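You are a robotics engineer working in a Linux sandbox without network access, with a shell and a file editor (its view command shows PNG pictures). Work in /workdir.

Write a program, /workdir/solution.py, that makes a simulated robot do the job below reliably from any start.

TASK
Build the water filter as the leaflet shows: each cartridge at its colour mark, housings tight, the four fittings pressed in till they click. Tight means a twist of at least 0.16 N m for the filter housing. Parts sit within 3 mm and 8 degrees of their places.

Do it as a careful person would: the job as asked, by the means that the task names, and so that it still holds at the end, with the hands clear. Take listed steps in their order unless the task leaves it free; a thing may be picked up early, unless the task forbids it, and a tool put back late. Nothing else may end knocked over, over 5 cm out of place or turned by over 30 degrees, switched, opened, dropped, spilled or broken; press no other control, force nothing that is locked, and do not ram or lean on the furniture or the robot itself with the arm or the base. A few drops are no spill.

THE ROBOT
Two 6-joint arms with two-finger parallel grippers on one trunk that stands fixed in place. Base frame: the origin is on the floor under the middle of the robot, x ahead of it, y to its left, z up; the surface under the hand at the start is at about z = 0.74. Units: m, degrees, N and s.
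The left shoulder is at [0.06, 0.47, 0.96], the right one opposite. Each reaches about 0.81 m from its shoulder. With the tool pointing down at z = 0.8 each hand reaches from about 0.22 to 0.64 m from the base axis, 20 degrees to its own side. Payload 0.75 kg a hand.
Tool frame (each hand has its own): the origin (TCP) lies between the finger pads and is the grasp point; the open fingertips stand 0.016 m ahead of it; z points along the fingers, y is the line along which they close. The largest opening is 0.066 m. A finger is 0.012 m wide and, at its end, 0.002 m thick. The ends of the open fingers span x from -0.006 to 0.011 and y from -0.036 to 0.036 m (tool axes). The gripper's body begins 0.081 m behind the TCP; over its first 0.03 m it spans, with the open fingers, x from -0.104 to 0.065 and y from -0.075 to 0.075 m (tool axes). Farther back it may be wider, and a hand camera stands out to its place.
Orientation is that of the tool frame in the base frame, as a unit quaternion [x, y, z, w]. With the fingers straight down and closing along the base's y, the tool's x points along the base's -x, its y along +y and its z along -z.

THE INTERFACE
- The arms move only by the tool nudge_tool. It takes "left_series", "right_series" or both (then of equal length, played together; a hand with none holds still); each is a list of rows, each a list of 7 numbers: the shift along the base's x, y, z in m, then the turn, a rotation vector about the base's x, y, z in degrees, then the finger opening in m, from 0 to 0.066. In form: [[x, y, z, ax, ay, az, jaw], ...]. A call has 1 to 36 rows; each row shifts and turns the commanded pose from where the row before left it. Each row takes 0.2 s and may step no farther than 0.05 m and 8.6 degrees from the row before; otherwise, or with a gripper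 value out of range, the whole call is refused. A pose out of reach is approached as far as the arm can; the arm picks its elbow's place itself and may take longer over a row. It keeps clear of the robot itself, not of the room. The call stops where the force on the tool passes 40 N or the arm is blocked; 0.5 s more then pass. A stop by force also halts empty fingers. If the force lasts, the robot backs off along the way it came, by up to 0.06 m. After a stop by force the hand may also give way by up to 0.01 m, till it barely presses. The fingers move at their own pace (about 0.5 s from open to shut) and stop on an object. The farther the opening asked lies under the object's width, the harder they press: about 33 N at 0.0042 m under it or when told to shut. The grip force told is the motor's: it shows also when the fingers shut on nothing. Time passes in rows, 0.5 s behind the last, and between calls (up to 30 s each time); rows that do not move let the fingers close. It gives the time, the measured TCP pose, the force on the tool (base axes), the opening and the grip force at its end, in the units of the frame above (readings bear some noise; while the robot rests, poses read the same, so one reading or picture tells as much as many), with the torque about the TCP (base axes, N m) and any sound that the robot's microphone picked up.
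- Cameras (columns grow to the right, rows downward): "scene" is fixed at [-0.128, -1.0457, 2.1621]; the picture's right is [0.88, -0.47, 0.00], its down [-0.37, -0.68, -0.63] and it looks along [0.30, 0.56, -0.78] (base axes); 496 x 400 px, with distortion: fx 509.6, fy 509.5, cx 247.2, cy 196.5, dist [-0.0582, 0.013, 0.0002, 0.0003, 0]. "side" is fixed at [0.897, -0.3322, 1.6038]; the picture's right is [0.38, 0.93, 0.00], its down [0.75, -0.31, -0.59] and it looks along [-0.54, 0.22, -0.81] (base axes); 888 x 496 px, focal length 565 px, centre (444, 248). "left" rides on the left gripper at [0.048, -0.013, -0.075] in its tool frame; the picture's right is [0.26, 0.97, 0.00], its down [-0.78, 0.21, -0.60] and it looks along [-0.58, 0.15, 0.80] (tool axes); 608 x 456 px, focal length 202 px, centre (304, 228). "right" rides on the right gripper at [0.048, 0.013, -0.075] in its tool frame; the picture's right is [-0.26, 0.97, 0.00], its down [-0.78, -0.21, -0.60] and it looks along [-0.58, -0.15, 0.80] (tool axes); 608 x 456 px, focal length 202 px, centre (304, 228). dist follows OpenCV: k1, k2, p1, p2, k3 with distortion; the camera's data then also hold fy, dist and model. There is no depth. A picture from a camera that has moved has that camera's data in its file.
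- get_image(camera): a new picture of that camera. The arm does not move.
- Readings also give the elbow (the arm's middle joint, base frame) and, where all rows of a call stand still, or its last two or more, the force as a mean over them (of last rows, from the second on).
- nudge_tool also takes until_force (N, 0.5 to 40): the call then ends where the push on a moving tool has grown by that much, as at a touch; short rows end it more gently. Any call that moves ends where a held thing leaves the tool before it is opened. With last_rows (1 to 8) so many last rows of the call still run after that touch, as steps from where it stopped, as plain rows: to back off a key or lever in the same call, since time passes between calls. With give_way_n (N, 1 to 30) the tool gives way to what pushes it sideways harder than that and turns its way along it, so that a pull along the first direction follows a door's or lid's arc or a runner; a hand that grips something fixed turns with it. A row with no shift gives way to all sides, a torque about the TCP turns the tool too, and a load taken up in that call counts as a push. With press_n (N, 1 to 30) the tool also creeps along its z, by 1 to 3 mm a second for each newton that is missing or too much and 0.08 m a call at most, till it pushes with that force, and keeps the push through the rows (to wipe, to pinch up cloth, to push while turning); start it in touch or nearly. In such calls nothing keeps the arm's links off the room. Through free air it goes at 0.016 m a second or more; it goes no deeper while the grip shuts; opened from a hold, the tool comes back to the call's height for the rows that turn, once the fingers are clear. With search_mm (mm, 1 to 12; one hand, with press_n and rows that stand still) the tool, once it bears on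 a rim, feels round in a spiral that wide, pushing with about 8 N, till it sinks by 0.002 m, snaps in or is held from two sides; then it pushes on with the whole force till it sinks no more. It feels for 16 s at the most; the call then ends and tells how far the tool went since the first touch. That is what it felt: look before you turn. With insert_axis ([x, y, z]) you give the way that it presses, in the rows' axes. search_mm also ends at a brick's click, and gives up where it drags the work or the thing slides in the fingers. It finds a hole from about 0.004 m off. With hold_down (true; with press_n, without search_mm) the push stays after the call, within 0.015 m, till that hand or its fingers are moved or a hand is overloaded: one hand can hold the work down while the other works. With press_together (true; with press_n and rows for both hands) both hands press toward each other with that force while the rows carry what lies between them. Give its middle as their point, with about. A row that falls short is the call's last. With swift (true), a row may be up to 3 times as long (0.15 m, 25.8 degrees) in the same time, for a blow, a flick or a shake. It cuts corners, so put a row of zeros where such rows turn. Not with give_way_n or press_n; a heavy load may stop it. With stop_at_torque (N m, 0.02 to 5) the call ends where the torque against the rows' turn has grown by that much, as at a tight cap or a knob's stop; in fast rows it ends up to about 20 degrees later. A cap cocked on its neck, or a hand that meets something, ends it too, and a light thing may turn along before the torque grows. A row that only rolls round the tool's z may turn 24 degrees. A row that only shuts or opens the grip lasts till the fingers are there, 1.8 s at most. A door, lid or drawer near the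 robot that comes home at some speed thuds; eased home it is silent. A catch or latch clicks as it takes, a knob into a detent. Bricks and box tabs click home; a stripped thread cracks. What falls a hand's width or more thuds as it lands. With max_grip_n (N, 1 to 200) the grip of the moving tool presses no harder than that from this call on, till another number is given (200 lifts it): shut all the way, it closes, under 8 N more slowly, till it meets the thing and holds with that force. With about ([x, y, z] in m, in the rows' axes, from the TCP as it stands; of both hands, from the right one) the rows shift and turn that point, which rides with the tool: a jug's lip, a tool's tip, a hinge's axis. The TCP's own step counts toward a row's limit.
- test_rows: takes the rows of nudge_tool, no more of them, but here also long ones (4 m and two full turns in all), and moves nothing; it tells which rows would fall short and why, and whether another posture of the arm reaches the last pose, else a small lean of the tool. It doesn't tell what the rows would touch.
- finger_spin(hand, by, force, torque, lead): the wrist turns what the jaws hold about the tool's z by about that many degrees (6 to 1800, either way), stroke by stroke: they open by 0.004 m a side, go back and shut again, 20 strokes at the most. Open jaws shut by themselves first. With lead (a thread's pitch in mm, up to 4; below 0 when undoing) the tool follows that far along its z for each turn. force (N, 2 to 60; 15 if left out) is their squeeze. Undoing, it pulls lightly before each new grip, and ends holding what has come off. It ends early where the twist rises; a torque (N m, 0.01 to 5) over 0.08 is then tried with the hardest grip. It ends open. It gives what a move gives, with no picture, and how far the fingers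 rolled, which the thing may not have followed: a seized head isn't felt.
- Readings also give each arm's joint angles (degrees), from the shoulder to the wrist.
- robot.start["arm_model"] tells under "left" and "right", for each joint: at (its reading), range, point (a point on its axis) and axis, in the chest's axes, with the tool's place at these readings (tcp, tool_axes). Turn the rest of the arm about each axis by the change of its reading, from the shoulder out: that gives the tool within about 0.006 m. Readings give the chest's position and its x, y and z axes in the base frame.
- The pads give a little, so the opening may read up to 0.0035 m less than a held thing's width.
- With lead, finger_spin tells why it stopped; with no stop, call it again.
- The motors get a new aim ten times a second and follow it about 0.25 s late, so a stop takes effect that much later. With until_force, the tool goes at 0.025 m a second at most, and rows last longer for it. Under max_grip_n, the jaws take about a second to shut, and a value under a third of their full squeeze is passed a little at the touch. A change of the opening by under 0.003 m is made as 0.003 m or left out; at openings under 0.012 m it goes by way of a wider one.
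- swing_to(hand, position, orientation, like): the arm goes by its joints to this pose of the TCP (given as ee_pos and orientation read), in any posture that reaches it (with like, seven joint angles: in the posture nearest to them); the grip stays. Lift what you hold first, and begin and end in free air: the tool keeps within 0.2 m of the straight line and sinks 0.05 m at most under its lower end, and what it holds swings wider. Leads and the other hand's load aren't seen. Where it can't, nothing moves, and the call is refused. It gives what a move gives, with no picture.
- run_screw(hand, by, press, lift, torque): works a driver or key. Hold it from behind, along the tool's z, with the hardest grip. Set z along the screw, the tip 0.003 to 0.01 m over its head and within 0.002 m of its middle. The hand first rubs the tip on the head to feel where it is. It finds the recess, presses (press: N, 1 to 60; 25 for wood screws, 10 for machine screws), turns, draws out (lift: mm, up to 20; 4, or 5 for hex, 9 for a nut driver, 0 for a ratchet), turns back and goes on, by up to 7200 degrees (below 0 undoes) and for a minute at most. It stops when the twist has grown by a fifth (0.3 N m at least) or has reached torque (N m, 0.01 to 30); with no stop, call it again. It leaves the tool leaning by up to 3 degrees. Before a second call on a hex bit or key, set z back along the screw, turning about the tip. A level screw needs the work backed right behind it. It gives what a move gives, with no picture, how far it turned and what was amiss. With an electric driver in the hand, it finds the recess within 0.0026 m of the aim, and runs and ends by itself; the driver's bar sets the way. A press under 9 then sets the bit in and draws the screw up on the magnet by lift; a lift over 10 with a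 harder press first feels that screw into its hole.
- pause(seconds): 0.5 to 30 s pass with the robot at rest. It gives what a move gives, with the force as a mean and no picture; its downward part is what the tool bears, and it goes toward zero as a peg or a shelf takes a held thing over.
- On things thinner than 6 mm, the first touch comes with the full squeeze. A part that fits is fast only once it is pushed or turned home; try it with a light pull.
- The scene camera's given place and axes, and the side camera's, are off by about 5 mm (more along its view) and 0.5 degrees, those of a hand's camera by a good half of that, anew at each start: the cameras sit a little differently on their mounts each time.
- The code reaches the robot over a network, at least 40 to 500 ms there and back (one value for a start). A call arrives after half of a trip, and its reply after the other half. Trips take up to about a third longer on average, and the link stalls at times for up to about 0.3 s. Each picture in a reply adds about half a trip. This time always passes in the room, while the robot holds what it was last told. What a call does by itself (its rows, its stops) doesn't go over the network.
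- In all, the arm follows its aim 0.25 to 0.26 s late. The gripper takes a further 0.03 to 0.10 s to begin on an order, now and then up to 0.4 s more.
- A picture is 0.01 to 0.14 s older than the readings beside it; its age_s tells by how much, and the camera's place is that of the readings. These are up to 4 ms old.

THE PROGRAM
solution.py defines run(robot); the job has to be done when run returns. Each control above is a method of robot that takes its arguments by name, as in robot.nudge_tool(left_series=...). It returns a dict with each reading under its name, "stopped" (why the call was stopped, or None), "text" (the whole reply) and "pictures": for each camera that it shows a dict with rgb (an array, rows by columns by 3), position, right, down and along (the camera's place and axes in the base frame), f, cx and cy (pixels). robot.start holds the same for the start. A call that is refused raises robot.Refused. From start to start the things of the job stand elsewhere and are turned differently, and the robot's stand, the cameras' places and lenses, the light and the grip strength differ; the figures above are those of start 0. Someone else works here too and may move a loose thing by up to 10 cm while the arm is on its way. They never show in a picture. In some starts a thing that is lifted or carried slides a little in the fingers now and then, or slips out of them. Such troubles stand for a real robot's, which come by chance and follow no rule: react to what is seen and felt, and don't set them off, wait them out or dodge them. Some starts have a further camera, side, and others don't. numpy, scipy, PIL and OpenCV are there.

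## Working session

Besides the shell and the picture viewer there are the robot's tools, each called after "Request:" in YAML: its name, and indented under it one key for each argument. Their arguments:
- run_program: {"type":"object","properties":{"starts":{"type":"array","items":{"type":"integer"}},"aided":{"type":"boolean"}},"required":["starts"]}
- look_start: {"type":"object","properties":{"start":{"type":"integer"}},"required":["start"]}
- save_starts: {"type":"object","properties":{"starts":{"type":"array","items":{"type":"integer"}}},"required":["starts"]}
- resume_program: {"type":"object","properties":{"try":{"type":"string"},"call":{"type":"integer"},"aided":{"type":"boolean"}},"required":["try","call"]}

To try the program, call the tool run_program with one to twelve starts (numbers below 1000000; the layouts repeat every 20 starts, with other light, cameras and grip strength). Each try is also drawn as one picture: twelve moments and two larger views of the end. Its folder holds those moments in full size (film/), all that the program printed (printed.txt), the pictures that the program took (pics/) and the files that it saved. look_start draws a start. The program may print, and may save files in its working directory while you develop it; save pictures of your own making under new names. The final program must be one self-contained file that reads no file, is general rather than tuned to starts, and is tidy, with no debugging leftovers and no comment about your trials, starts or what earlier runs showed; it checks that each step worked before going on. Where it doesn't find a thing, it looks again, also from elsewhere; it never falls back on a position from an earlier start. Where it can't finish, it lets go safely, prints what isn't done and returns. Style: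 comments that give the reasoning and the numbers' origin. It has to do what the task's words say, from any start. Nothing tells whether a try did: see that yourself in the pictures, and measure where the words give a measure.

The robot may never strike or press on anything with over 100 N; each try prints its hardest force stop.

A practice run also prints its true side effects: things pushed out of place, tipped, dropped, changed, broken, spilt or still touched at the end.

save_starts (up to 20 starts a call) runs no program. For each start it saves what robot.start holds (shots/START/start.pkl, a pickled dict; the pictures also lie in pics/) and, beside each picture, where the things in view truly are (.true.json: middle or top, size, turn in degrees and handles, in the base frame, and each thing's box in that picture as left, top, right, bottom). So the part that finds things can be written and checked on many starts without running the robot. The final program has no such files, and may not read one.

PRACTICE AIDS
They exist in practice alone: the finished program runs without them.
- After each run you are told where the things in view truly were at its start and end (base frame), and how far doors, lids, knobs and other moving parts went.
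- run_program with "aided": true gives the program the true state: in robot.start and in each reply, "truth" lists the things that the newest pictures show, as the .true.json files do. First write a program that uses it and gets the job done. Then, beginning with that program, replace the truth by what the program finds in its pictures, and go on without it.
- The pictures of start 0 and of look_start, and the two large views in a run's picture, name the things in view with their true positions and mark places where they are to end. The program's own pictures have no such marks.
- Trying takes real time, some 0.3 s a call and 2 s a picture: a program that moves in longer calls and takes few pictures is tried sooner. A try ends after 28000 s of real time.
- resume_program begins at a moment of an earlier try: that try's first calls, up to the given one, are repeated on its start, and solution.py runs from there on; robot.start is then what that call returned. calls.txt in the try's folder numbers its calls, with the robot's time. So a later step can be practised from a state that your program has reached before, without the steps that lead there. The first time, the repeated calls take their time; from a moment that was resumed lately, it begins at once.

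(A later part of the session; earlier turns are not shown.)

```bash
cd /workdir && wc -l src/* && cat src/i_job.py
```

```text
   150 src/a_base.py
   207 src/b_view.py
   145 src/c_shapes.py
   227 src/d_parts.py
   286 src/e_arm.py
   209 src/f_plan.py
   296 src/g_sight.py
   139 src/h_skills.py
   407 src/i_job.py
  2066 total
# ------------------------------------------------------------------- the job
PARK = np.array([0, -30, 115, 0, 80, 0]) * DEG
# The left hand's poses for a look round (the right hand's are mirrored): place, then in degrees the heading
# away from the arm's own, the lean from upright, and the roll. They vary so as to calibrate the arm.
SURVEY = [((20, 150, 230), 0, 5, 0), ((60, 90, 190), 20, 30, 0), ((40, 120, 210), -20, 15, 70), ((110, 60, 190), -25, 45, 0),
          ((210, 230, 220), 0, 25, -50), ((200, 360, 220), 10, 20, 20), ((30, 420, 200), 20, 10, -30), ((-10, 290, 200), 0, 10, 0)]
# Parts with telling colours are sought first, so that they are masked when the others are.
STOCK = [CARTRIDGES[2], *[PLUG] * 3, *[HOUSING] * 3, CARTRIDGES[1], *[SEAL] * 3, CARTRIDGES[0], WHEEL, ELBOW, METER, SPOUT]
SURE = 0.65                                                            # look-alikes reach a quality of 0.6 at most


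def outlook(arm, at, swing, lean, roll):
    """A survey pose, drawn back towards the shoulder till it is in reach."""
    side = SIDES[arm.name]
    at = np.array(at) * [1, side, 1]
    away = unit((at - place(arm.base())) * [1, 1, 0])
    tools = (shift(at - np.arange(0, 300, 20)[:, None] * away) @ turn(Z, np.arctan2(away[1], away[0]) + side * swing * DEG)
             @ turn(Y, np.pi - lean * DEG) @ turn(Z, side * roll * DEG))
    return tools[np.argmax(slack(arm.joints(tools)) > 0)]


def workspace(points, margin=0):
    return (np.abs(points[..., 0] - 160) < 240 + margin) & (np.abs(points[..., 1]) < 560 + margin)


class Job:
    def __init__(self, robot):
        fixed = [name for name in robot.start['pictures'] if name not in SIDES]
        pictures = [robot.start['pictures'][name] for name in fixed]
        for _ in range(3):
            stand, share = find_board([View(picture, camera_pose(picture)) for picture in pictures])
            if share > 0.4:
                break
            pictures = [robot.get_image(camera=name)['pictures'][name] for name in fixed]
        else:
            raise Trouble('the board is not in sight')
        self.world, self.faults = World(stand), (Trouble, robot.Refused)
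        self.arms = [Arm(robot, name, self.world) for name in SIDES]

    def park(self, *arms):
        for arm in arms:
            if np.abs(arm.q - PARK).max() > 3 * DEG:
                travel(arm, arm.tool(PARK))

    def move(self, arm, tool):
        """One arm works at a time; the other waits in front of its shoulder."""
        self.park(*[other for other in self.arms if other is not arm])
        travel(arm, tool)

    # -- finding the parts
    def survey(self):
        """Calibrates both arms and finds the leaflet, the marks and every part."""
        views, world = [], self.world
        for arm in self.arms:
            arm.sight_fingers(arm.look())
            arm.follow(np.linspace(arm.q, PARK, 30)[1:])
        for arm in self.arms:
            for pose in SURVEY:
                arm.follow(np.linspace(arm.q, arm.joints(outlook(arm, *pose)), 30)[1:])
                views.append(arm.look())
                arm.sight_fingers(views[-1])
            arm.follow(np.linspace(arm.q, PARK, 30)[1:])
        find_leaflet(world, views)
        for kind in STOCK:
            world.parts.append(Part(kind, shift(-999 * Z)))
            self.seek(world.parts[-1], views, zone=workspace)
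        for part in world.parts:
            if part.quality < 0.9:
                self.seek(part, views, [part.pose], workspace)
            if part.quality < SURE:
                part.lost, part.misses = True, 2
        for part in world.parts:
            if part.lost:
                self.hunt(part)
        closer = islice(self.looks((MANIFOLD[0][0] - 30, 55, 0)), 5)
        while not read_marks(world, views):
            views.append(next(closer, None))
            if not views[-1]:
                raise Trouble('the colour marks are not to be read')
        self.marks = read_marks(world, views)

    def looks(self, target, without=()):
        """Pictures of a point from above, each from another side."""
        for arm, tool in vantages(self.world, self.arms, np.array(target), without):
            self.move(arm, tool)
            yield arm.look()

    def seek(self, part, views, hints=(), zone=None):
        part.quality, part.pose, part.spread = find(self.world, views, part, hints, zone)
        if part.kind is METER:
            part.oriented = False
            part.pose = part.pose @ read_dial(self.world, views, part)
        if part.kind is SPOUT and part.pose[2, 2] > 0.95:                # a hole fixes its stem better than pictures do
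            for holder in SPOUT_HOLDERS:
                pose = standing(self.world, holder, turn(Z, heading(part.pose)))
                if norm(place(pose - part.pose)) < 8:
                    pinned = doubt(pose, pose, (0.3, 0.3, 0.3), (0.7, 0.7, 10))
                    pose = fit(self.world, views, part, pose, pinned, (10, 5, 2.5, 1.2))[1]
                    part.pose = standing(self.world, holder, turn(Z, heading(pose)))

    def confirm(self, part, view):
        """Whether the part is where it is thought to be; if so, its pose is refined."""
        if presence(self.world, view, part) < 0.3:
            return False
        spread = part.spread + doubt(shift(part.middle), part.pose, (1, 1, 0.2), (0.5, 0.5, 2))
        if part.kind is not SPOUT:                                      # chrome from the side misleads
            _, part.pose, part.spread = fit(self.world, [view], part, part.pose, spread, (5, 2.5, 1.2))
        if part.kind is METER:
            part.pose = part.pose @ read_dial(self.world, [view], part)
        return True

    def gone(self, part, view):
        """Whether a loose part ought to be in plain view and is not: someone may have put it in the hand's way."""
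        return (not (part.fitted or part.verified or part.lost) and norm(part.middle - view.eye) < 280
                and view.sees(carry(part.pose, part.shape.skin), self.world, [part]).mean() > 0.6
                and colour_score([Evidence(view, self.world, part)], part.shape, part.pose[None])[0] < -0.2
                and presence(self.world, view, part) < 0.2)

    def hunt(self, part, hints=()):
        """Looks for a part: from above where it was, then from more and more places, nearest first."""
        last, views = np.maximum(part.middle, (-np.inf, -np.inf, 0)), []

        def rounds():
            for arm, tool in sorted(((arm, outlook(arm, *pose)) for arm in self.arms for pose in SURVEY),
                                    key=lambda station: norm(place(station[1]) - last)):
                self.move(arm, tool)
                yield arm.look()

        hints, close = [part.pose, *hints], 4 if part.kind is SPOUT else 2       # its thin chrome takes more pictures
        for view in chain(islice(self.looks(last, [part]), close), rounds()):
            views.append(view)
            if len(views) in (close, 4, 8, 16):
                self.seek(part, views, hints, workspace)
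                found = part.quality > SURE + 0.16 - 0.015 * len(views)
                if not found and (part.misses < 2 or len(views) == 16):
                    # In shade, or white on white, only an outline shows. That will do where the part is expected.
                    self.seek(part, views[:2], hints)
                    found = any(presence(self.world, view, part) > 0.3 for view in views[:2])
                if found:
                    part.lost, part.verified = False, True
                    part.oriented |= part.kind is SPOUT
                    return
        part.lost = True
        raise Trouble(f'the {part.kind.name} is not to be found')

    # -- moving them
    def pick(self, arm, part, row):
        """Takes the part, unless the look from just above shows that the plan no longer fits."""
        kind = part.kind
        grasp = kind.grasps[row, taking_costs(self.world, arm, part)[row].argmin()]
        planned, back = part.pose @ grasp, shift(-kind.back[row] * Z)
        arm.jaw, arm.row = kind.jaw[row], row
        self.move(arm, planned @ back)
        view = arm.look()
        if not (self.confirm(part, view) or part.verified):
            return self.hunt(part)
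        for other in self.world.parts:
            if other is not part and self.gone(other, view):
                return self.hunt(other)
        tool = part.pose @ grasp
        change = difference(tool, planned)
        if norm(change[:3]) > 6 or norm(change[3:]) > 8 * DEG:
            return
        arm.settle(tool @ back, 2.5)
        arm.line(tool, rest=2)
        arm.settle(tool, 1.4, 1)
        arm.grip(0)
        arm.send(max_grip_n=200)
        part.verified = False
        # The jaws centre a part between them; a seal also rolls till the pinch is on its diameter.
        miss = place(arm.tool() - tool)
        part.pose = shift(miss * [1, 1, 0] if kind is SEAL else miss @ tool[:3, 1] * tool[:3, 1]) @ part.pose
        arm.hold(part)
        lifted = shift(28 * Z) @ arm.tool()
        if arm.holds(kind.width[row]):
            arm.line(lifted, 0.4, rest=2)
            arm.settle(lifted, 9, 1)                                    # a stem can jam in its hole
        if norm(place(lifted - arm.tool())) > 14:
            let_go(arm, kind.jaw[row], kind.back[row])
            part.lost, part.misses = True, part.misses + 1
            raise Trouble(f'the {kind.name} does not come with the hand')
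        inspect(arm)

    def hover(self, arm, spot):
        """Carries the held part above a spot. Gives whether it can be put there the way it now sits in the hand."""
        for _ in range(3):
            costs = placing_costs(self.world, arm, spot)
            if np.isinf(costs.min()):
                break
            miss = difference(arm.part.pose, shift(spot.lift * Z) @ spot.pose)
            if np.isfinite(costs[0]) and norm(miss[:3]) < 8 and norm(miss[3:]) < 10 * DEG:
                arm.settle(aim(arm, spot, spot.lift), 3)
                return True
            arm.regard(invert(arm.part.kind.symmetry[costs.argmin()]))
            self.move(arm, aim(arm, spot, spot.lift))
            inspect(arm)
        return False

    def put(self, arm, spot, skill):
        part = arm.part
        skill(arm, spot)
        let_go(arm, part.kind.jaw[arm.row], part.kind.back[arm.row])
        part.pose = spot.pose if spot.world else resting(self.world, part.shape, spot.pose)
        lean = 3 if spot.depth else 0.3                                 # the board pins its height and tilt
        part.spread = doubt(shift(part.middle), part.pose, (1.5, 1.5, lean / 3), (lean, lean, 5))

    def bring(self, part, goal, skill, patience=2):
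        """Takes a part to its goal, by stopovers if need be, and puts it in with the skill. Plans anew after each step."""
        spots, enough = [goal], 8
        for _ in range(20):
            upright = part.pose[2, 2] > 0.9 and not any(arm.part for arm in self.arms)
            if part.lost or (upright and not part.verified and not part.oriented):
                self.hunt(part)
            try:
                enough, arm, row, spots = route(self.world, self.arms, part, goal, spots[:-1], enough + 1)
            except Blocked:
                if not patience or any(arm.part for arm in self.arms):
                    raise
                self.make_room(part, goal, patience - 1)
                continue
            if not arm.part:
                self.pick(arm, part, row)
            elif self.hover(arm, spots[0]):
                spot = spots.pop(0)
                final = spot is goal and (part.oriented or skill is lower)
                self.put(arm, spot, skill if final else lower)
                if final:
                    return arm
        raise Trouble(f'the {part.kind.name} does not get to its place')

    def possible(self, part, goal, without):
        """Whether the part could be brought to its goal if some others were gone."""
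        parts, self.world.parts = self.world.parts, [other for other in self.world.parts if other not in without]
        try:
            return bool(route(self.world, self.arms, part, goal, enough=40))
        except Blocked:
            return False
        finally:
            self.world.parts = parts

    def effort(self, part, goal):
        """The cost of bringing a part in one go; where that cannot be, a high one."""
        here, there = (np.array([grasp_costs(self.world, arm, part, spot).min(1) for arm in self.arms])
                       for spot in (Spot(part.pose), goal))
        return goal.cost + min((here + there).min(), 30 + here.min())

    def make_room(self, part, goal, patience):
        """Puts aside a loose part that keeps this one from its goal."""
        near = sorted((other for other in self.world.parts if other is not part and not other.fitted),
                      key=lambda other: norm(other.middle - [part.middle, place(goal.pose)]).min() - other.shape.radius)[:4]
        for count, other in enumerate(near):
            if self.possible(part, goal, near[:count + 1]):
                home = other.pose
                for spot in sorted(islice(stopovers(self.world, other), 40), key=lambda spot: self.effort(other, spot))[:12]:
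                    other.pose = spot.pose
                    helps = self.possible(part, goal, near[:count])
                    other.pose = home
                    if helps:
                        return self.bring(other, spot, lower, patience)
        raise Blocked(f'no room to bring the {part.kind.name} to its place')

    def recover(self):
        """After trouble: a part that is still held is put down, to be taken anew, and a hand near the work backs off."""
        for arm in self.arms:
            part, arm.rows = arm.part, []
            arm.reset_aim()
            if part and not part.fitted and arm.holds(part.kind.width[arm.row]):
                spot = min(islice(stopovers(self.world, part), 80),
                           key=lambda spot: spot.cost + 2 * spot.depth + placing_costs(self.world, arm, spot).min())
                if not self.hover(arm, spot):
                    raise Trouble(f'no place to put down the {part.kind.name}')
                self.put(arm, spot, lower)
            elif part or arm.clearance(arm.tool()[None], arm.width, [], 20)[0] < 12:
                let_go(arm, arm.width + 14, 45)
                if part and not part.fitted:
                    part.lost, part.misses = True, part.misses + 1

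    def persist(self, action, *arguments):
        """Tries something up to eight times."""
        for attempt in range(8):
            try:
                if attempt:
                    self.recover()
                return action(*arguments)
            except self.faults as trouble:
                last = trouble
        raise last

    # -- the steps
    def check(self, arm, part, seat):
        """Makes sure by pictures that the part is on its seat. A seal may hang askew at the top of the neck."""
        def seated():
            return norm(part.middle - carry(seat.pose, part.shape.middle)) < 5 and abs(part.pose[2, 2]) > 0.98

        askew = [seat.pose @ yaw @ shift(up * Z) @ turn(Y, tilt * DEG)
                 for yaw in TURNS[::3] for up, tilt in ((16, 20), (14, 9)) if part.kind is SEAL]
        self.seek(part, [arm.look()], [seat.pose, *askew])
        if part.quality > 0.4 and seated():
            return
        # The neck hides most of a seated seal, so touch decides. One that is much askew still has a side on the rim.
        if part.kind is SEAL and (part.quality < 0.5 or abs(part.pose[2, 2]) > 0.94) and tamp(arm, seat):
            return
        part.pose = seat.pose
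        self.hunt(part, askew)
        if not seated():
            raise Trouble(f'the {part.kind.name} does not sit right')

    def install(self, part, goal, skill):
        """Brings a part to its place and makes sure that it sits there. A seal drops from the rim to the deck."""
        seat = Spot(shift((DECK - NECK_TOP) * Z) @ goal.local, world=self.world) if skill is hook else goal
        if not part.fitted:
            arm = self.bring(part, goal, skill)
            part.pose = seat.pose
            if skill is press and not part.fitted:
                raise Trouble(f'the {part.kind.name} did not click')
            if skill is not press and part.kind is not HOUSING:
                self.check(arm, part, seat)
        part.pose, part.fitted = seat.pose, True

    def screw(self, housing, neck):
        """Turns a housing on in brisk strokes, and for the last part in short steps, till it is tight.

        The twist reads up to 0.17 N m from the wrist's friction alone. Over the last 30 degrees it rises to about
        0.4 N m, and then comes a hard stop, where a light grip slips before the manifold is dragged round.
        """
        world, seat = self.world, Spot(shift(neck + 40 * Z), world=self.world)
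        arm, grasp, longest = best_stroke(world, self.arms, seat)
        start = shift(THREAD * max(1 - housing.turned / HOME, 0) * Z) @ seat.pose @ grasp
        arm.jaw, short, strain = OPEN, 7 * DEG, 0.0
        self.move(arm, start @ shift(-50 * Z))
        arm.look()
        arm.line(start, rest=2)
        while strain < 0.35:
            if housing.turned > HOME + 500 * DEG:
                raise Trouble('the housing does not get tight')
            azimuth = min(longest / 2, max(HOME - housing.turned, 25 * DEG))
            sweep(arm, seat, grasp, azimuth, housing.turned, 1, rest=2)
            world.jolt(0.3)
            arm.look()
            arm.grip(0)
            while strain < 0.35 and azimuth > short / 2 - longest / 2:
                left = HOME - 25 * DEG - housing.turned
                brisk = left > short
                azimuth = max(azimuth - max(left, short), -longest / 2)
                housing.turned += sweep(arm, seat, grasp, azimuth, housing.turned, 1 if brisk else 0.3, rest=1 if brisk else 2,
                                        bend=arm.bend(-2 * Z, place(seat.pose)), max_grip_n=200 if brisk else 20)
                if not arm.holds(52):
                    raise Trouble('the fingers missed the housing')
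                strain = 0.0 if brisk else max(strain + arm.twist - 0.24, 0)      # single readings scatter by 0.1
            arm.relax()
            arm.grip(OPEN)
        housing.pose, housing.tight = seat.pose, True
        let_go(arm, OPEN, 50)
        world.jolt(2)
        next(self.looks(carry(world.manifold, np.array([*SOCKETS['meter'], DECK]))))

    def steps(self):
        """The leaflet's steps in their order: kind of part, spot and skill. The middle neck is the hardest to get at."""
        def spot(at, z, lift, depth, yaw=0, tilt=0):
            return Spot(shift((*at[:2], z)) @ turn(Z, yaw * DEG), lift, depth, world=self.world, tilt=tilt)

        necks, marks = ([row[k] for k in (1, 0, 2)] for row in (NECKS, self.marks))
        return ([(SEAL, spot(neck, NECK_TOP, 17, 0, tilt=12), hook) for neck in necks]
                + [(mark, spot(neck, 36, 32, 22), lower) for neck, mark in zip(necks, marks)]
                + [(PLUG, spot(neck, 108, 22, 12), lower) for neck in necks]
                + [(HOUSING, spot(neck, 40 + THREAD, 92, 5.4), lower) for neck in necks]
                + [(ELBOW, spot(SOCKETS['elbow'], 31.6, 26, 16, 180), press), (METER, spot(SOCKETS['meter'], 31.6, 26, 16), press),
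                   (SPOUT, spot(SOCKETS['spout'], 31, 26, 16, -90), press), (WHEEL, spot(SOCKETS['wheel'], 40, 23, 13), press)])

    def do(self, kind, goal, skill):
        loose = [part for part in self.world.parts if part.kind is kind and not part.fitted]
        if loose:
            part = min(loose, key=lambda part: self.effort(part, goal))
            self.persist(self.install, part, goal, skill)
            if kind is HOUSING:
                self.persist(self.screw, part, place(goal.local) * [1, 1, 0])

    def retire(self):
        """Leaves the hands empty and clear of the work. A part for which no place is found goes straight down."""
        if any(arm.part for arm in self.arms):
            with suppress(*self.faults):
                self.persist(self.recover)
        for arm in self.arms:
            with suppress(*self.faults):
                if arm.part:
                    arm.line(aim(arm, Spot(resting(self.world, arm.part.shape, arm.part.pose))), may_stop=True, until_force=15)
                    let_go(arm, arm.width + 14, 45)
                self.persist(self.park, arm)


def run(robot):
    job = None
    try:
        job = Job(robot)
        job.survey()
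        steps = job.steps()
        for step in steps + steps[-len(FITTINGS):]:                     # again for a fitting that has been knocked loose
            job.do(*step)
    except (Trouble, robot.Refused) as trouble:
        print(f'Stopped: {trouble}.')
    undone = list(STOCK)
    if job:
        job.retire()
        for part in job.world.parts:
            if part.fitted and part.tight:
                undone.remove(part.kind)
    print('Not done: ' + ', '.join(kind.name for kind in undone) if undone else 'The filter is built.')
```

```bash
cd /workdir && cat src/a_base.py src/b_view.py
```

```text
from contextlib import suppress
from functools import cached_property
from itertools import chain, islice, product

import cv2
import numpy as np
from scipy.linalg import block_diag
from scipy.ndimage import gaussian_filter1d
from scipy.sparse.csgraph import dijkstra
from scipy.spatial import ConvexHull
from scipy.spatial.transform import Rotation


class Trouble(Exception):
    """A step did not work."""


# ------------------------------------------------------------------ geometry
# Lengths are in mm, angles in radians, poses are 4 x 4 matrices (or stacks of them).
DEG = np.pi / 180
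X, Y, Z = np.eye(3)


def dot(a, b):
    return np.einsum('...i,...i', a, b)


def norm(v):
    return np.sqrt(dot(v, v))


def unit(v):
    return v / np.maximum(norm(v), 1e-12)[..., None]


def wrap(angle):
    return (angle + np.pi) % (2 * np.pi) - np.pi


def shift(p):
    p = np.asarray(p, float)
    pose = np.tile(np.eye(4), p.shape[:-1] + (1, 1))
    pose[..., :3, 3] = p
    return pose


def turn(axis, angle=1.0):
    """Rotation by the vector axis * angle."""
    v = np.asarray(angle, float)[..., None] * np.asarray(axis, float)
    pose = shift(np.zeros_like(v))
    pose[..., :3, :3] = Rotation.from_rotvec(v.reshape(-1, 3)).as_matrix().reshape(v.shape + (3,))
    return pose


def invert(pose):
    out = pose.copy()
    out[..., :3, :3] = np.swapaxes(pose[..., :3, :3], -1, -2)
    out[..., :3, 3] = -np.einsum('...ji,...j->...i', pose[..., :3, :3], pose[..., :3, 3])
    return out


def place(pose):
    return pose[..., :3, 3]


def heading(pose):
    return np.arctan2(pose[1, 0], pose[0, 0])


def spin(pose, vectors):
    return vectors @ np.swapaxes(pose[..., :3, :3], -1, -2)


def carry(pose, points):
    return spin(pose, points) + (place(pose)[..., None, :] if np.ndim(points) > 1 else place(pose))


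def difference(to, start):
    """Shift and rotation vector, in the outer axes, that take one pose to another."""
    rotation = to[..., :3, :3] @ np.swapaxes(start[..., :3, :3], -1, -2)
    return np.concatenate([place(to) - place(start), Rotation.from_matrix(rotation).as_rotvec()], -1)


def moved(pose, step):
    """The inverse of difference."""
    step = np.asarray(step, float)
    return shift(place(pose) + step[..., :3]) @ turn(step[..., 3:]) @ shift(-place(pose)) @ pose


def about(point, axis, angle):
    return shift(point) @ turn(axis, angle) @ shift(-np.asarray(point, float))


def between(a, b, count):
    """Poses along the straight way from a (left out) to b."""
    return moved(a, np.linspace(0, 1, count + 1)[1:, None] * difference(b, a))


def axes(x, y, z, origin=(0, 0, 0)):
    pose = shift(origin)
    u, _, v = np.linalg.svd(np.array([x, y, z], float).T)
    pose[:3, :3] = u @ v
    return pose


# ---------------------------------------------------------------- kinematics
# From robot.start["arm_model"]: waist, shoulder, elbow, then a roll-pitch-roll wrist.
UPPER_ARM, FOREARM, HAND = np.array([59.6, 0, 300]), 300.0, 199.75
# Joint ranges that are used: short of the stops, of a straight elbow (11 degrees) and of a straight wrist.
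LOW = np.array([-150, -95, 24, -160, 10, -168]) * DEG
HIGH = np.array([150, 66, 165, 160, 120, 168]) * DEG
# About how far the hand moves per radian of each joint.
LEVERS = np.array([600, 600, 450, 170, 220, 100])


def links(q):
    """Elbow, wrist and tool poses in the shoulder's frame."""
    q = np.moveaxis(np.asarray(q, float), -1, 0)
    elbow = turn(Z, q[0]) @ turn(Y, q[1]) @ shift(UPPER_ARM) @ turn(Y, q[2])
    wrist = elbow @ shift(FOREARM * Z) @ turn(Z, q[3]) @ turn(Y, q[4])
    return elbow, wrist, wrist @ turn(Z, q[5]) @ shift(HAND * Z)


def forward(q):
    return links(q)[2]


def inverse(tool):
    """Joints for a tool pose in the shoulder's frame (elbow up, wrist pitch positive); NaN out of reach."""
    wrist = place(tool) - HAND * tool[..., :3, 2]
    reach, upper, crank = norm(wrist), norm(UPPER_ARM), np.arctan2(UPPER_ARM[0], UPPER_ARM[2])
    far = reach > upper + FOREARM
    q0 = np.arctan2(wrist[..., 1], wrist[..., 0])
    q1 = (np.arctan2(norm(wrist[..., :2]), wrist[..., 2]) - crank
          - np.arccos(np.clip((upper ** 2 + reach ** 2 - FOREARM ** 2) / (2 * upper * reach), -1, 1)))
    q2 = np.arccos(np.clip((reach ** 2 - upper ** 2 - FOREARM ** 2) / (2 * upper * FOREARM), -1, 1)) + crank
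    m = turn(Y, -q1 - q2) @ turn(Z, -q0) @ tool
    q = np.stack([q0, q1, q2, np.arctan2(m[..., 1, 2], m[..., 0, 2]), np.arccos(np.clip(m[..., 2, 2], -1, 1)),
                  np.arctan2(m[..., 2, 1], -m[..., 2, 0])], -1)
    return np.where(far[..., None], np.nan, q)


def jacobian(q):
    """The tool's shift and turn (rows) per radian of each joint (columns)."""
    return difference(forward(q + 1e-6 * np.eye(6)), forward(q)).T / 1e-6


def slack(q):
    """How far the joints are inside their ranges; below zero outside."""
    return np.nan_to_num(np.minimum(q - LOW, HIGH - q).min(-1), nan=-1.0)
# -------------------------------------------------------------------- vision
# Along a ray from a surface, the distances at which it is tested for running into something.
RAY = np.array([1.5, 3, 5, 8, 12, 17, 23, 31, 41, 54, 70, 90, 115])


class View:
    """A picture and the pose of its camera (x right, y down, z along the view)."""

    def __init__(self, picture, pose):
        self.pose = pose
        self.image = picture['rgb'].astype(np.float32) / 255
        self.size = np.array(self.image.shape[1::-1])
        self.focal = np.array([picture['f'], picture.get('fy', picture['f'])])
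        self.centre = np.array([picture['cx'], picture['cy']]) - 0.5      # pixel indices count from their middles
        self.dist = np.array(picture.get('dist', np.zeros(5)), float)
        self.fingers = np.zeros((0, 3)), np.zeros(0)                    # balls that stand in the view
        self.tints = self.backdrop = None

    @property
    def eye(self):
        return place(self.pose)

    def move(self, pose):
        """Gives the camera another pose; the fingers go with it."""
        self.fingers = carry(pose @ invert(self.pose), self.fingers[0]), self.fingers[1]
        self.pose = pose

    def project(self, points):
        x, y, z = np.tensordot(self.pose[:3, :3].T, points - self.eye, (1, -1))
        scale = 1 / np.maximum(z, 1e-3)
        if self.dist.any():
            r2 = np.minimum((x * x + y * y) * scale ** 2, 2)
            scale = scale * (1 + r2 * (self.dist[0] + r2 * self.dist[1]))
        return np.stack([x * scale * self.focal[0] + self.centre[0], y * scale * self.focal[1] + self.centre[1]], -1)

    def rays(self, pixels):
        bent = flat = (pixels - self.centre) / self.focal
        for _ in range(3):
            r2 = np.minimum(dot(flat, flat), 2)[..., None]
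            flat = bent / (1 + r2 * (self.dist[0] + r2 * self.dist[1]))
        return unit(np.concatenate([flat, np.ones_like(flat[..., :1])], -1) @ self.pose[:3, :3].T)

    def at_height(self, pixels, z):
        rays = self.rays(pixels)
        return self.eye + rays * ((z - self.eye[2]) / np.minimum(rays[..., 2], -1e-3))[..., None]

    def shows(self, points, border=3):
        pixels = self.project(points)
        return ((pixels > border) & (pixels < self.size - 1 - border)).all(-1)

    def sees(self, points, world=None, without=()):
        """Which points are in the picture and not behind the fingers or another thing."""
        centres, radii = self.fingers
        reach, rays = norm(points - self.eye), unit(points - self.eye)
        depth = np.minimum(rays @ (centres - self.eye).T, reach[..., None])
        passing = dot(centres - self.eye, centres - self.eye) - depth * (2 * rays @ (centres - self.eye).T - depth)
        seen = self.shows(points) & (passing > (radii + 2) ** 2).all(-1)
        if world:
            steps = np.minimum(RAY[2:], reach[seen, None])[..., None]
            seen[seen] = world.distance(points[seen, None] - rays[seen, None] * steps, 0, without, 0.1).min(1) > -1
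        return seen

    def across(self, points, along, outward):
        """Pixels of edge points, their outward normals, and how far they move along these per mm."""
        pixels = self.project(points)
        slope = np.stack([(self.project(points + 0.1 * axis) - pixels) / 0.1 for axis in (X, Y, Z)], -1)
        tangent = unit(np.einsum('nij,nj->ni', slope, along))
        normal = tangent[:, ::-1] * [-1, 1]
        gain = np.einsum('ni,nij->nj', normal, slope)
        sign = np.where(dot(gain, outward) < 0, -1, 1)[:, None]
        return pixels, normal * sign, gain * sign


def camera_pose(picture):
    return axes(picture['right'], picture['down'], picture['along'], np.array(picture['position']) * 1000)


def sample(image, pixels):
    flat = np.clip(pixels, -10, 5000).astype(np.float32).reshape(-1, pixels.shape[-2], 2)
    values = cv2.remap(image, flat, None, cv2.INTER_LINEAR, borderMode=cv2.BORDER_REPLICATE)
    return values.reshape(pixels.shape[:-1] + image.shape[2:])


def profiles(image, pixels, normal, span):
    """Values along each normal, in half pixels, averaged over three pixels along the edge."""
    steps = np.arange(-span, span + 0.25, 0.5)
    line = pixels[:, None] + steps[:, None] * normal[:, None]
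    side = normal[:, None, ::-1] * [-1, 1]
    return steps, sum(sample(image, line + k * side) for k in (-1, 0, 1)) / 3


def peaks(steps, strength, gate=1.0):
    """Places and weights (0 to 1) of each row's four best maxima. A strength of 1 is a clear edge; a gate weighs them."""
    middle = strength[:, 1:-1]
    value = np.where((middle > strength[:, :-2]) & (middle >= strength[:, 2:]), np.maximum(middle, 0), 0)
    weight = np.clip(value - 0.3, 0, 1) * (gate + 0 * strength)[:, 1:-1]
    row, best = np.arange(len(value))[:, None], np.argsort(-weight ** 2 * value, axis=1)[:, :4]
    a, b, c = (strength[row, best + k] for k in range(3))
    where = steps[best + 1] + 0.5 * np.clip(0.5 * (a - c) / np.minimum(a - 2 * b + c, -1e-9), -1, 1)
    value = value[row, best]
    return where, weight[row, best] * np.sqrt(np.minimum(value / np.maximum(value[:, :1], 1e-9), 1))


def align(found, weight, jacobian, mean, spread, widths, tries=0):
    """The step x for which jacobian @ x best meets one of the edges found for each point.

    The prior is N(mean, spread). Matches are soft and narrow down through widths (pixels); with tries, the
    best of so many random draws from the prior are followed too. Gives score, x, information and matches.
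    """
    firm, starts = np.linalg.inv(spread), [np.zeros_like(mean)]
    if tries:
        draws = mean + np.random.default_rng(0).standard_normal((tries, len(mean))) @ np.linalg.cholesky(spread).T
        some = slice(None, None, 1 + len(found) // 150)
        miss = (draws @ jacobian[some].T)[:, :, None] - found[some]
        starts += list(draws[np.argsort(-(weight[some] * np.exp(-0.5 * (miss / widths[0]) ** 2)).max(2).sum(1))[:6]])
    results = []
    for x in starts:
        for width in np.repeat(widths, 2):
            match = weight * np.exp(-0.5 * ((found - (jacobian @ x)[:, None]) / width) ** 2)
            share = match / (match.sum(1, keepdims=True) + 0.15) / width ** 2
            information = (jacobian.T * share.sum(1)) @ jacobian
            x = np.linalg.solve(information + firm, jacobian.T @ dot(share, found) + firm @ mean)
        results.append((match.max(1).sum() - 0.5 * (x - mean) @ firm @ (x - mean), x, information, match.max(1)))
    return max(results, key=lambda result: result[0])


def circle(centre, radius, count):
    """Points, tangents and outward directions of a level circle."""
    angle = (np.arange(count) + 0.5) / count * 2 * np.pi
    out = np.stack([np.cos(angle), np.sin(angle), 0 * angle], -1)
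    return np.array(centre) + radius * out, np.cross(Z, out), out


def outline(low, high, radius, z, spacing):
    """The same for a level rectangle with round corners."""
    middle, half = (np.array(low) + high) / 2, (np.array(high) - low) / 2 - radius
    corners = np.c_[middle + half * [[1, 1], [-1, 1], [-1, -1], [1, -1]], [z] * 4]
    points, outs = [], []
    for k, (a, b) in enumerate(zip(corners, np.roll(corners, -1, 0))):
        arc, side = int(radius * 1.6 / spacing), int(norm(b - a) / spacing)
        angle = np.r_[k + (np.arange(arc) + 0.5) / max(arc, 1), [k + 1] * side] * np.pi / 2
        outs.append(np.stack([np.cos(angle), np.sin(angle), 0 * angle], -1))
        points.append(a + np.r_[[0] * arc, (np.arange(side) + 0.5) / side][:, None] * (b - a) + radius * outs[-1])
    return np.vstack(points), np.cross(Z, np.vstack(outs)), np.vstack(outs)


# ----------------------------------------------------------- the fixed things
# The work frame has the board's axes and its origin on the board under the middle seal. The figures were
# measured by bundle adjustment of hand-camera pictures. The manifold stands loose: its figures are in its own
# frame, which is the work frame till it slips.
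TABLE = -11.0
BOARD = (-38.9, -416.1), (248.5, 415.2)
MANIFOLD, DECK = ((109.0, -165.2), (236.2, 164.3)), 31.4
PIVOT = np.array([172.6, 0, 0])                                        # the manifold's middle
NECKS = [np.array([189.2, 27.75 + k * 88.0, 0]) for k in (1, 0, -1)]
NECK_TOP = 53.3
SOCKETS = {'elbow': (129.2, 71.8), 'meter': (129.2, -16.3), 'spout': (203.4, -132.5), 'wheel': (141.1, -132.4)}
LEAFLET = 423.0, 302.0, 28.7 * DEG                                     # width, height, and how far it leans back
SEALS = [np.array([0, k * 88.0, 0]) for k in (1, 0, -1)]


def landmarks():
    """Edges of the fixed things: points, tangents, outward directions, and the colour step across each.

    Facing is 1 for an edge that shows only on the camera's side, -1 only on the far side, 0 for any. The last
    column tells the manifold's edges from the board's.
    """
    grey = np.ones(3) / 3
    edges = [(outline(*BOARD, 0, 0, 12), np.array([1, -0.5, -0.3]) / 0.04, 0),
             (outline(*MANIFOLD, 24.5, DECK, 5.5), np.array([-0.3, 0, -0.7]) / 0.05, 0)]
    for neck in NECKS:
        edges += [(circle(neck + NECK_TOP * Z, 19.8, 20), grey / 0.03, 0),
                  (circle(neck + 56.3 * Z, 5.8, 8), -grey / 0.03, 0),
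                  (circle(neck + DECK * Z, 23.0, 16), grey / 0.03, 1)]
    for name, top, radius, hole in (('elbow', 47.6, 9.1, 4.1), ('meter', 47.6, 9.1, 4.1), ('spout', 47.0, 10.5, 5.6)):
        edges += [(circle((*SOCKETS[name], top), hole, 10), grey / 0.03, 0),
                  (circle((*SOCKETS[name], top), radius, 14), grey / 0.03, -1),
                  (circle((*SOCKETS[name], DECK), radius, 14), grey / 0.03, 1)]
    columns = [(*edge, np.tile(step, (len(edge[0]), 1)), np.full(len(edge[0]), facing), np.full(len(edge[0]), k > 0))
               for k, (edge, step, facing) in enumerate(edges)]
    return [np.concatenate(column) for column in zip(*columns)]


LANDMARKS = landmarks()


def register(view, world, spread, stages):
    """Moves the view's camera, and the manifold, till the landmarks fit. Gives the information and the share that fit."""
    step, facing, loose = LANDMARKS[3:]
    prior, slip, spread = view.pose, world.slip, block_diag(spread, world.slip_spread)
    for span, widths, tries in stages:
        points, along, outward = (np.where(loose[:, None], move(world.manifold, column), column)
                                  for move, column in zip((carry, spin, spin), LANDMARKS))
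        use = view.sees(points, world) & ((facing == 0) | (facing * dot(unit(view.eye - points), outward) > 0.05))
        if use.sum() < 20:
            return np.zeros((9, 9)), 0.0
        pixels, normal, gain = view.across(points[use], along[use], outward[use])
        steps, colours = profiles(view.image, pixels, normal, span)
        found, weight = peaks(steps, 2 * gaussian_filter1d(dot(colours, step[use, None]), 1.5, axis=1, order=1))
        lever = np.cross(points[use] - carry(world.manifold, PIVOT), gain)
        jacobian = np.c_[-gain, -np.cross(points[use] - view.eye, gain), loose[use, None] * np.c_[gain[:, :2], lever[:, 2]]]
        mean = np.r_[difference(prior, view.pose), slip - world.slip]
        _, x, information, matched = align(found, weight, jacobian, mean, spread, widths, tries)
        view.move(moved(view.pose, x[:6]))
        world.slide(world.slip + x[6:])
    # Neighbouring edge points share their errors, so they count for half.
    return information / 2, matched.mean()
```

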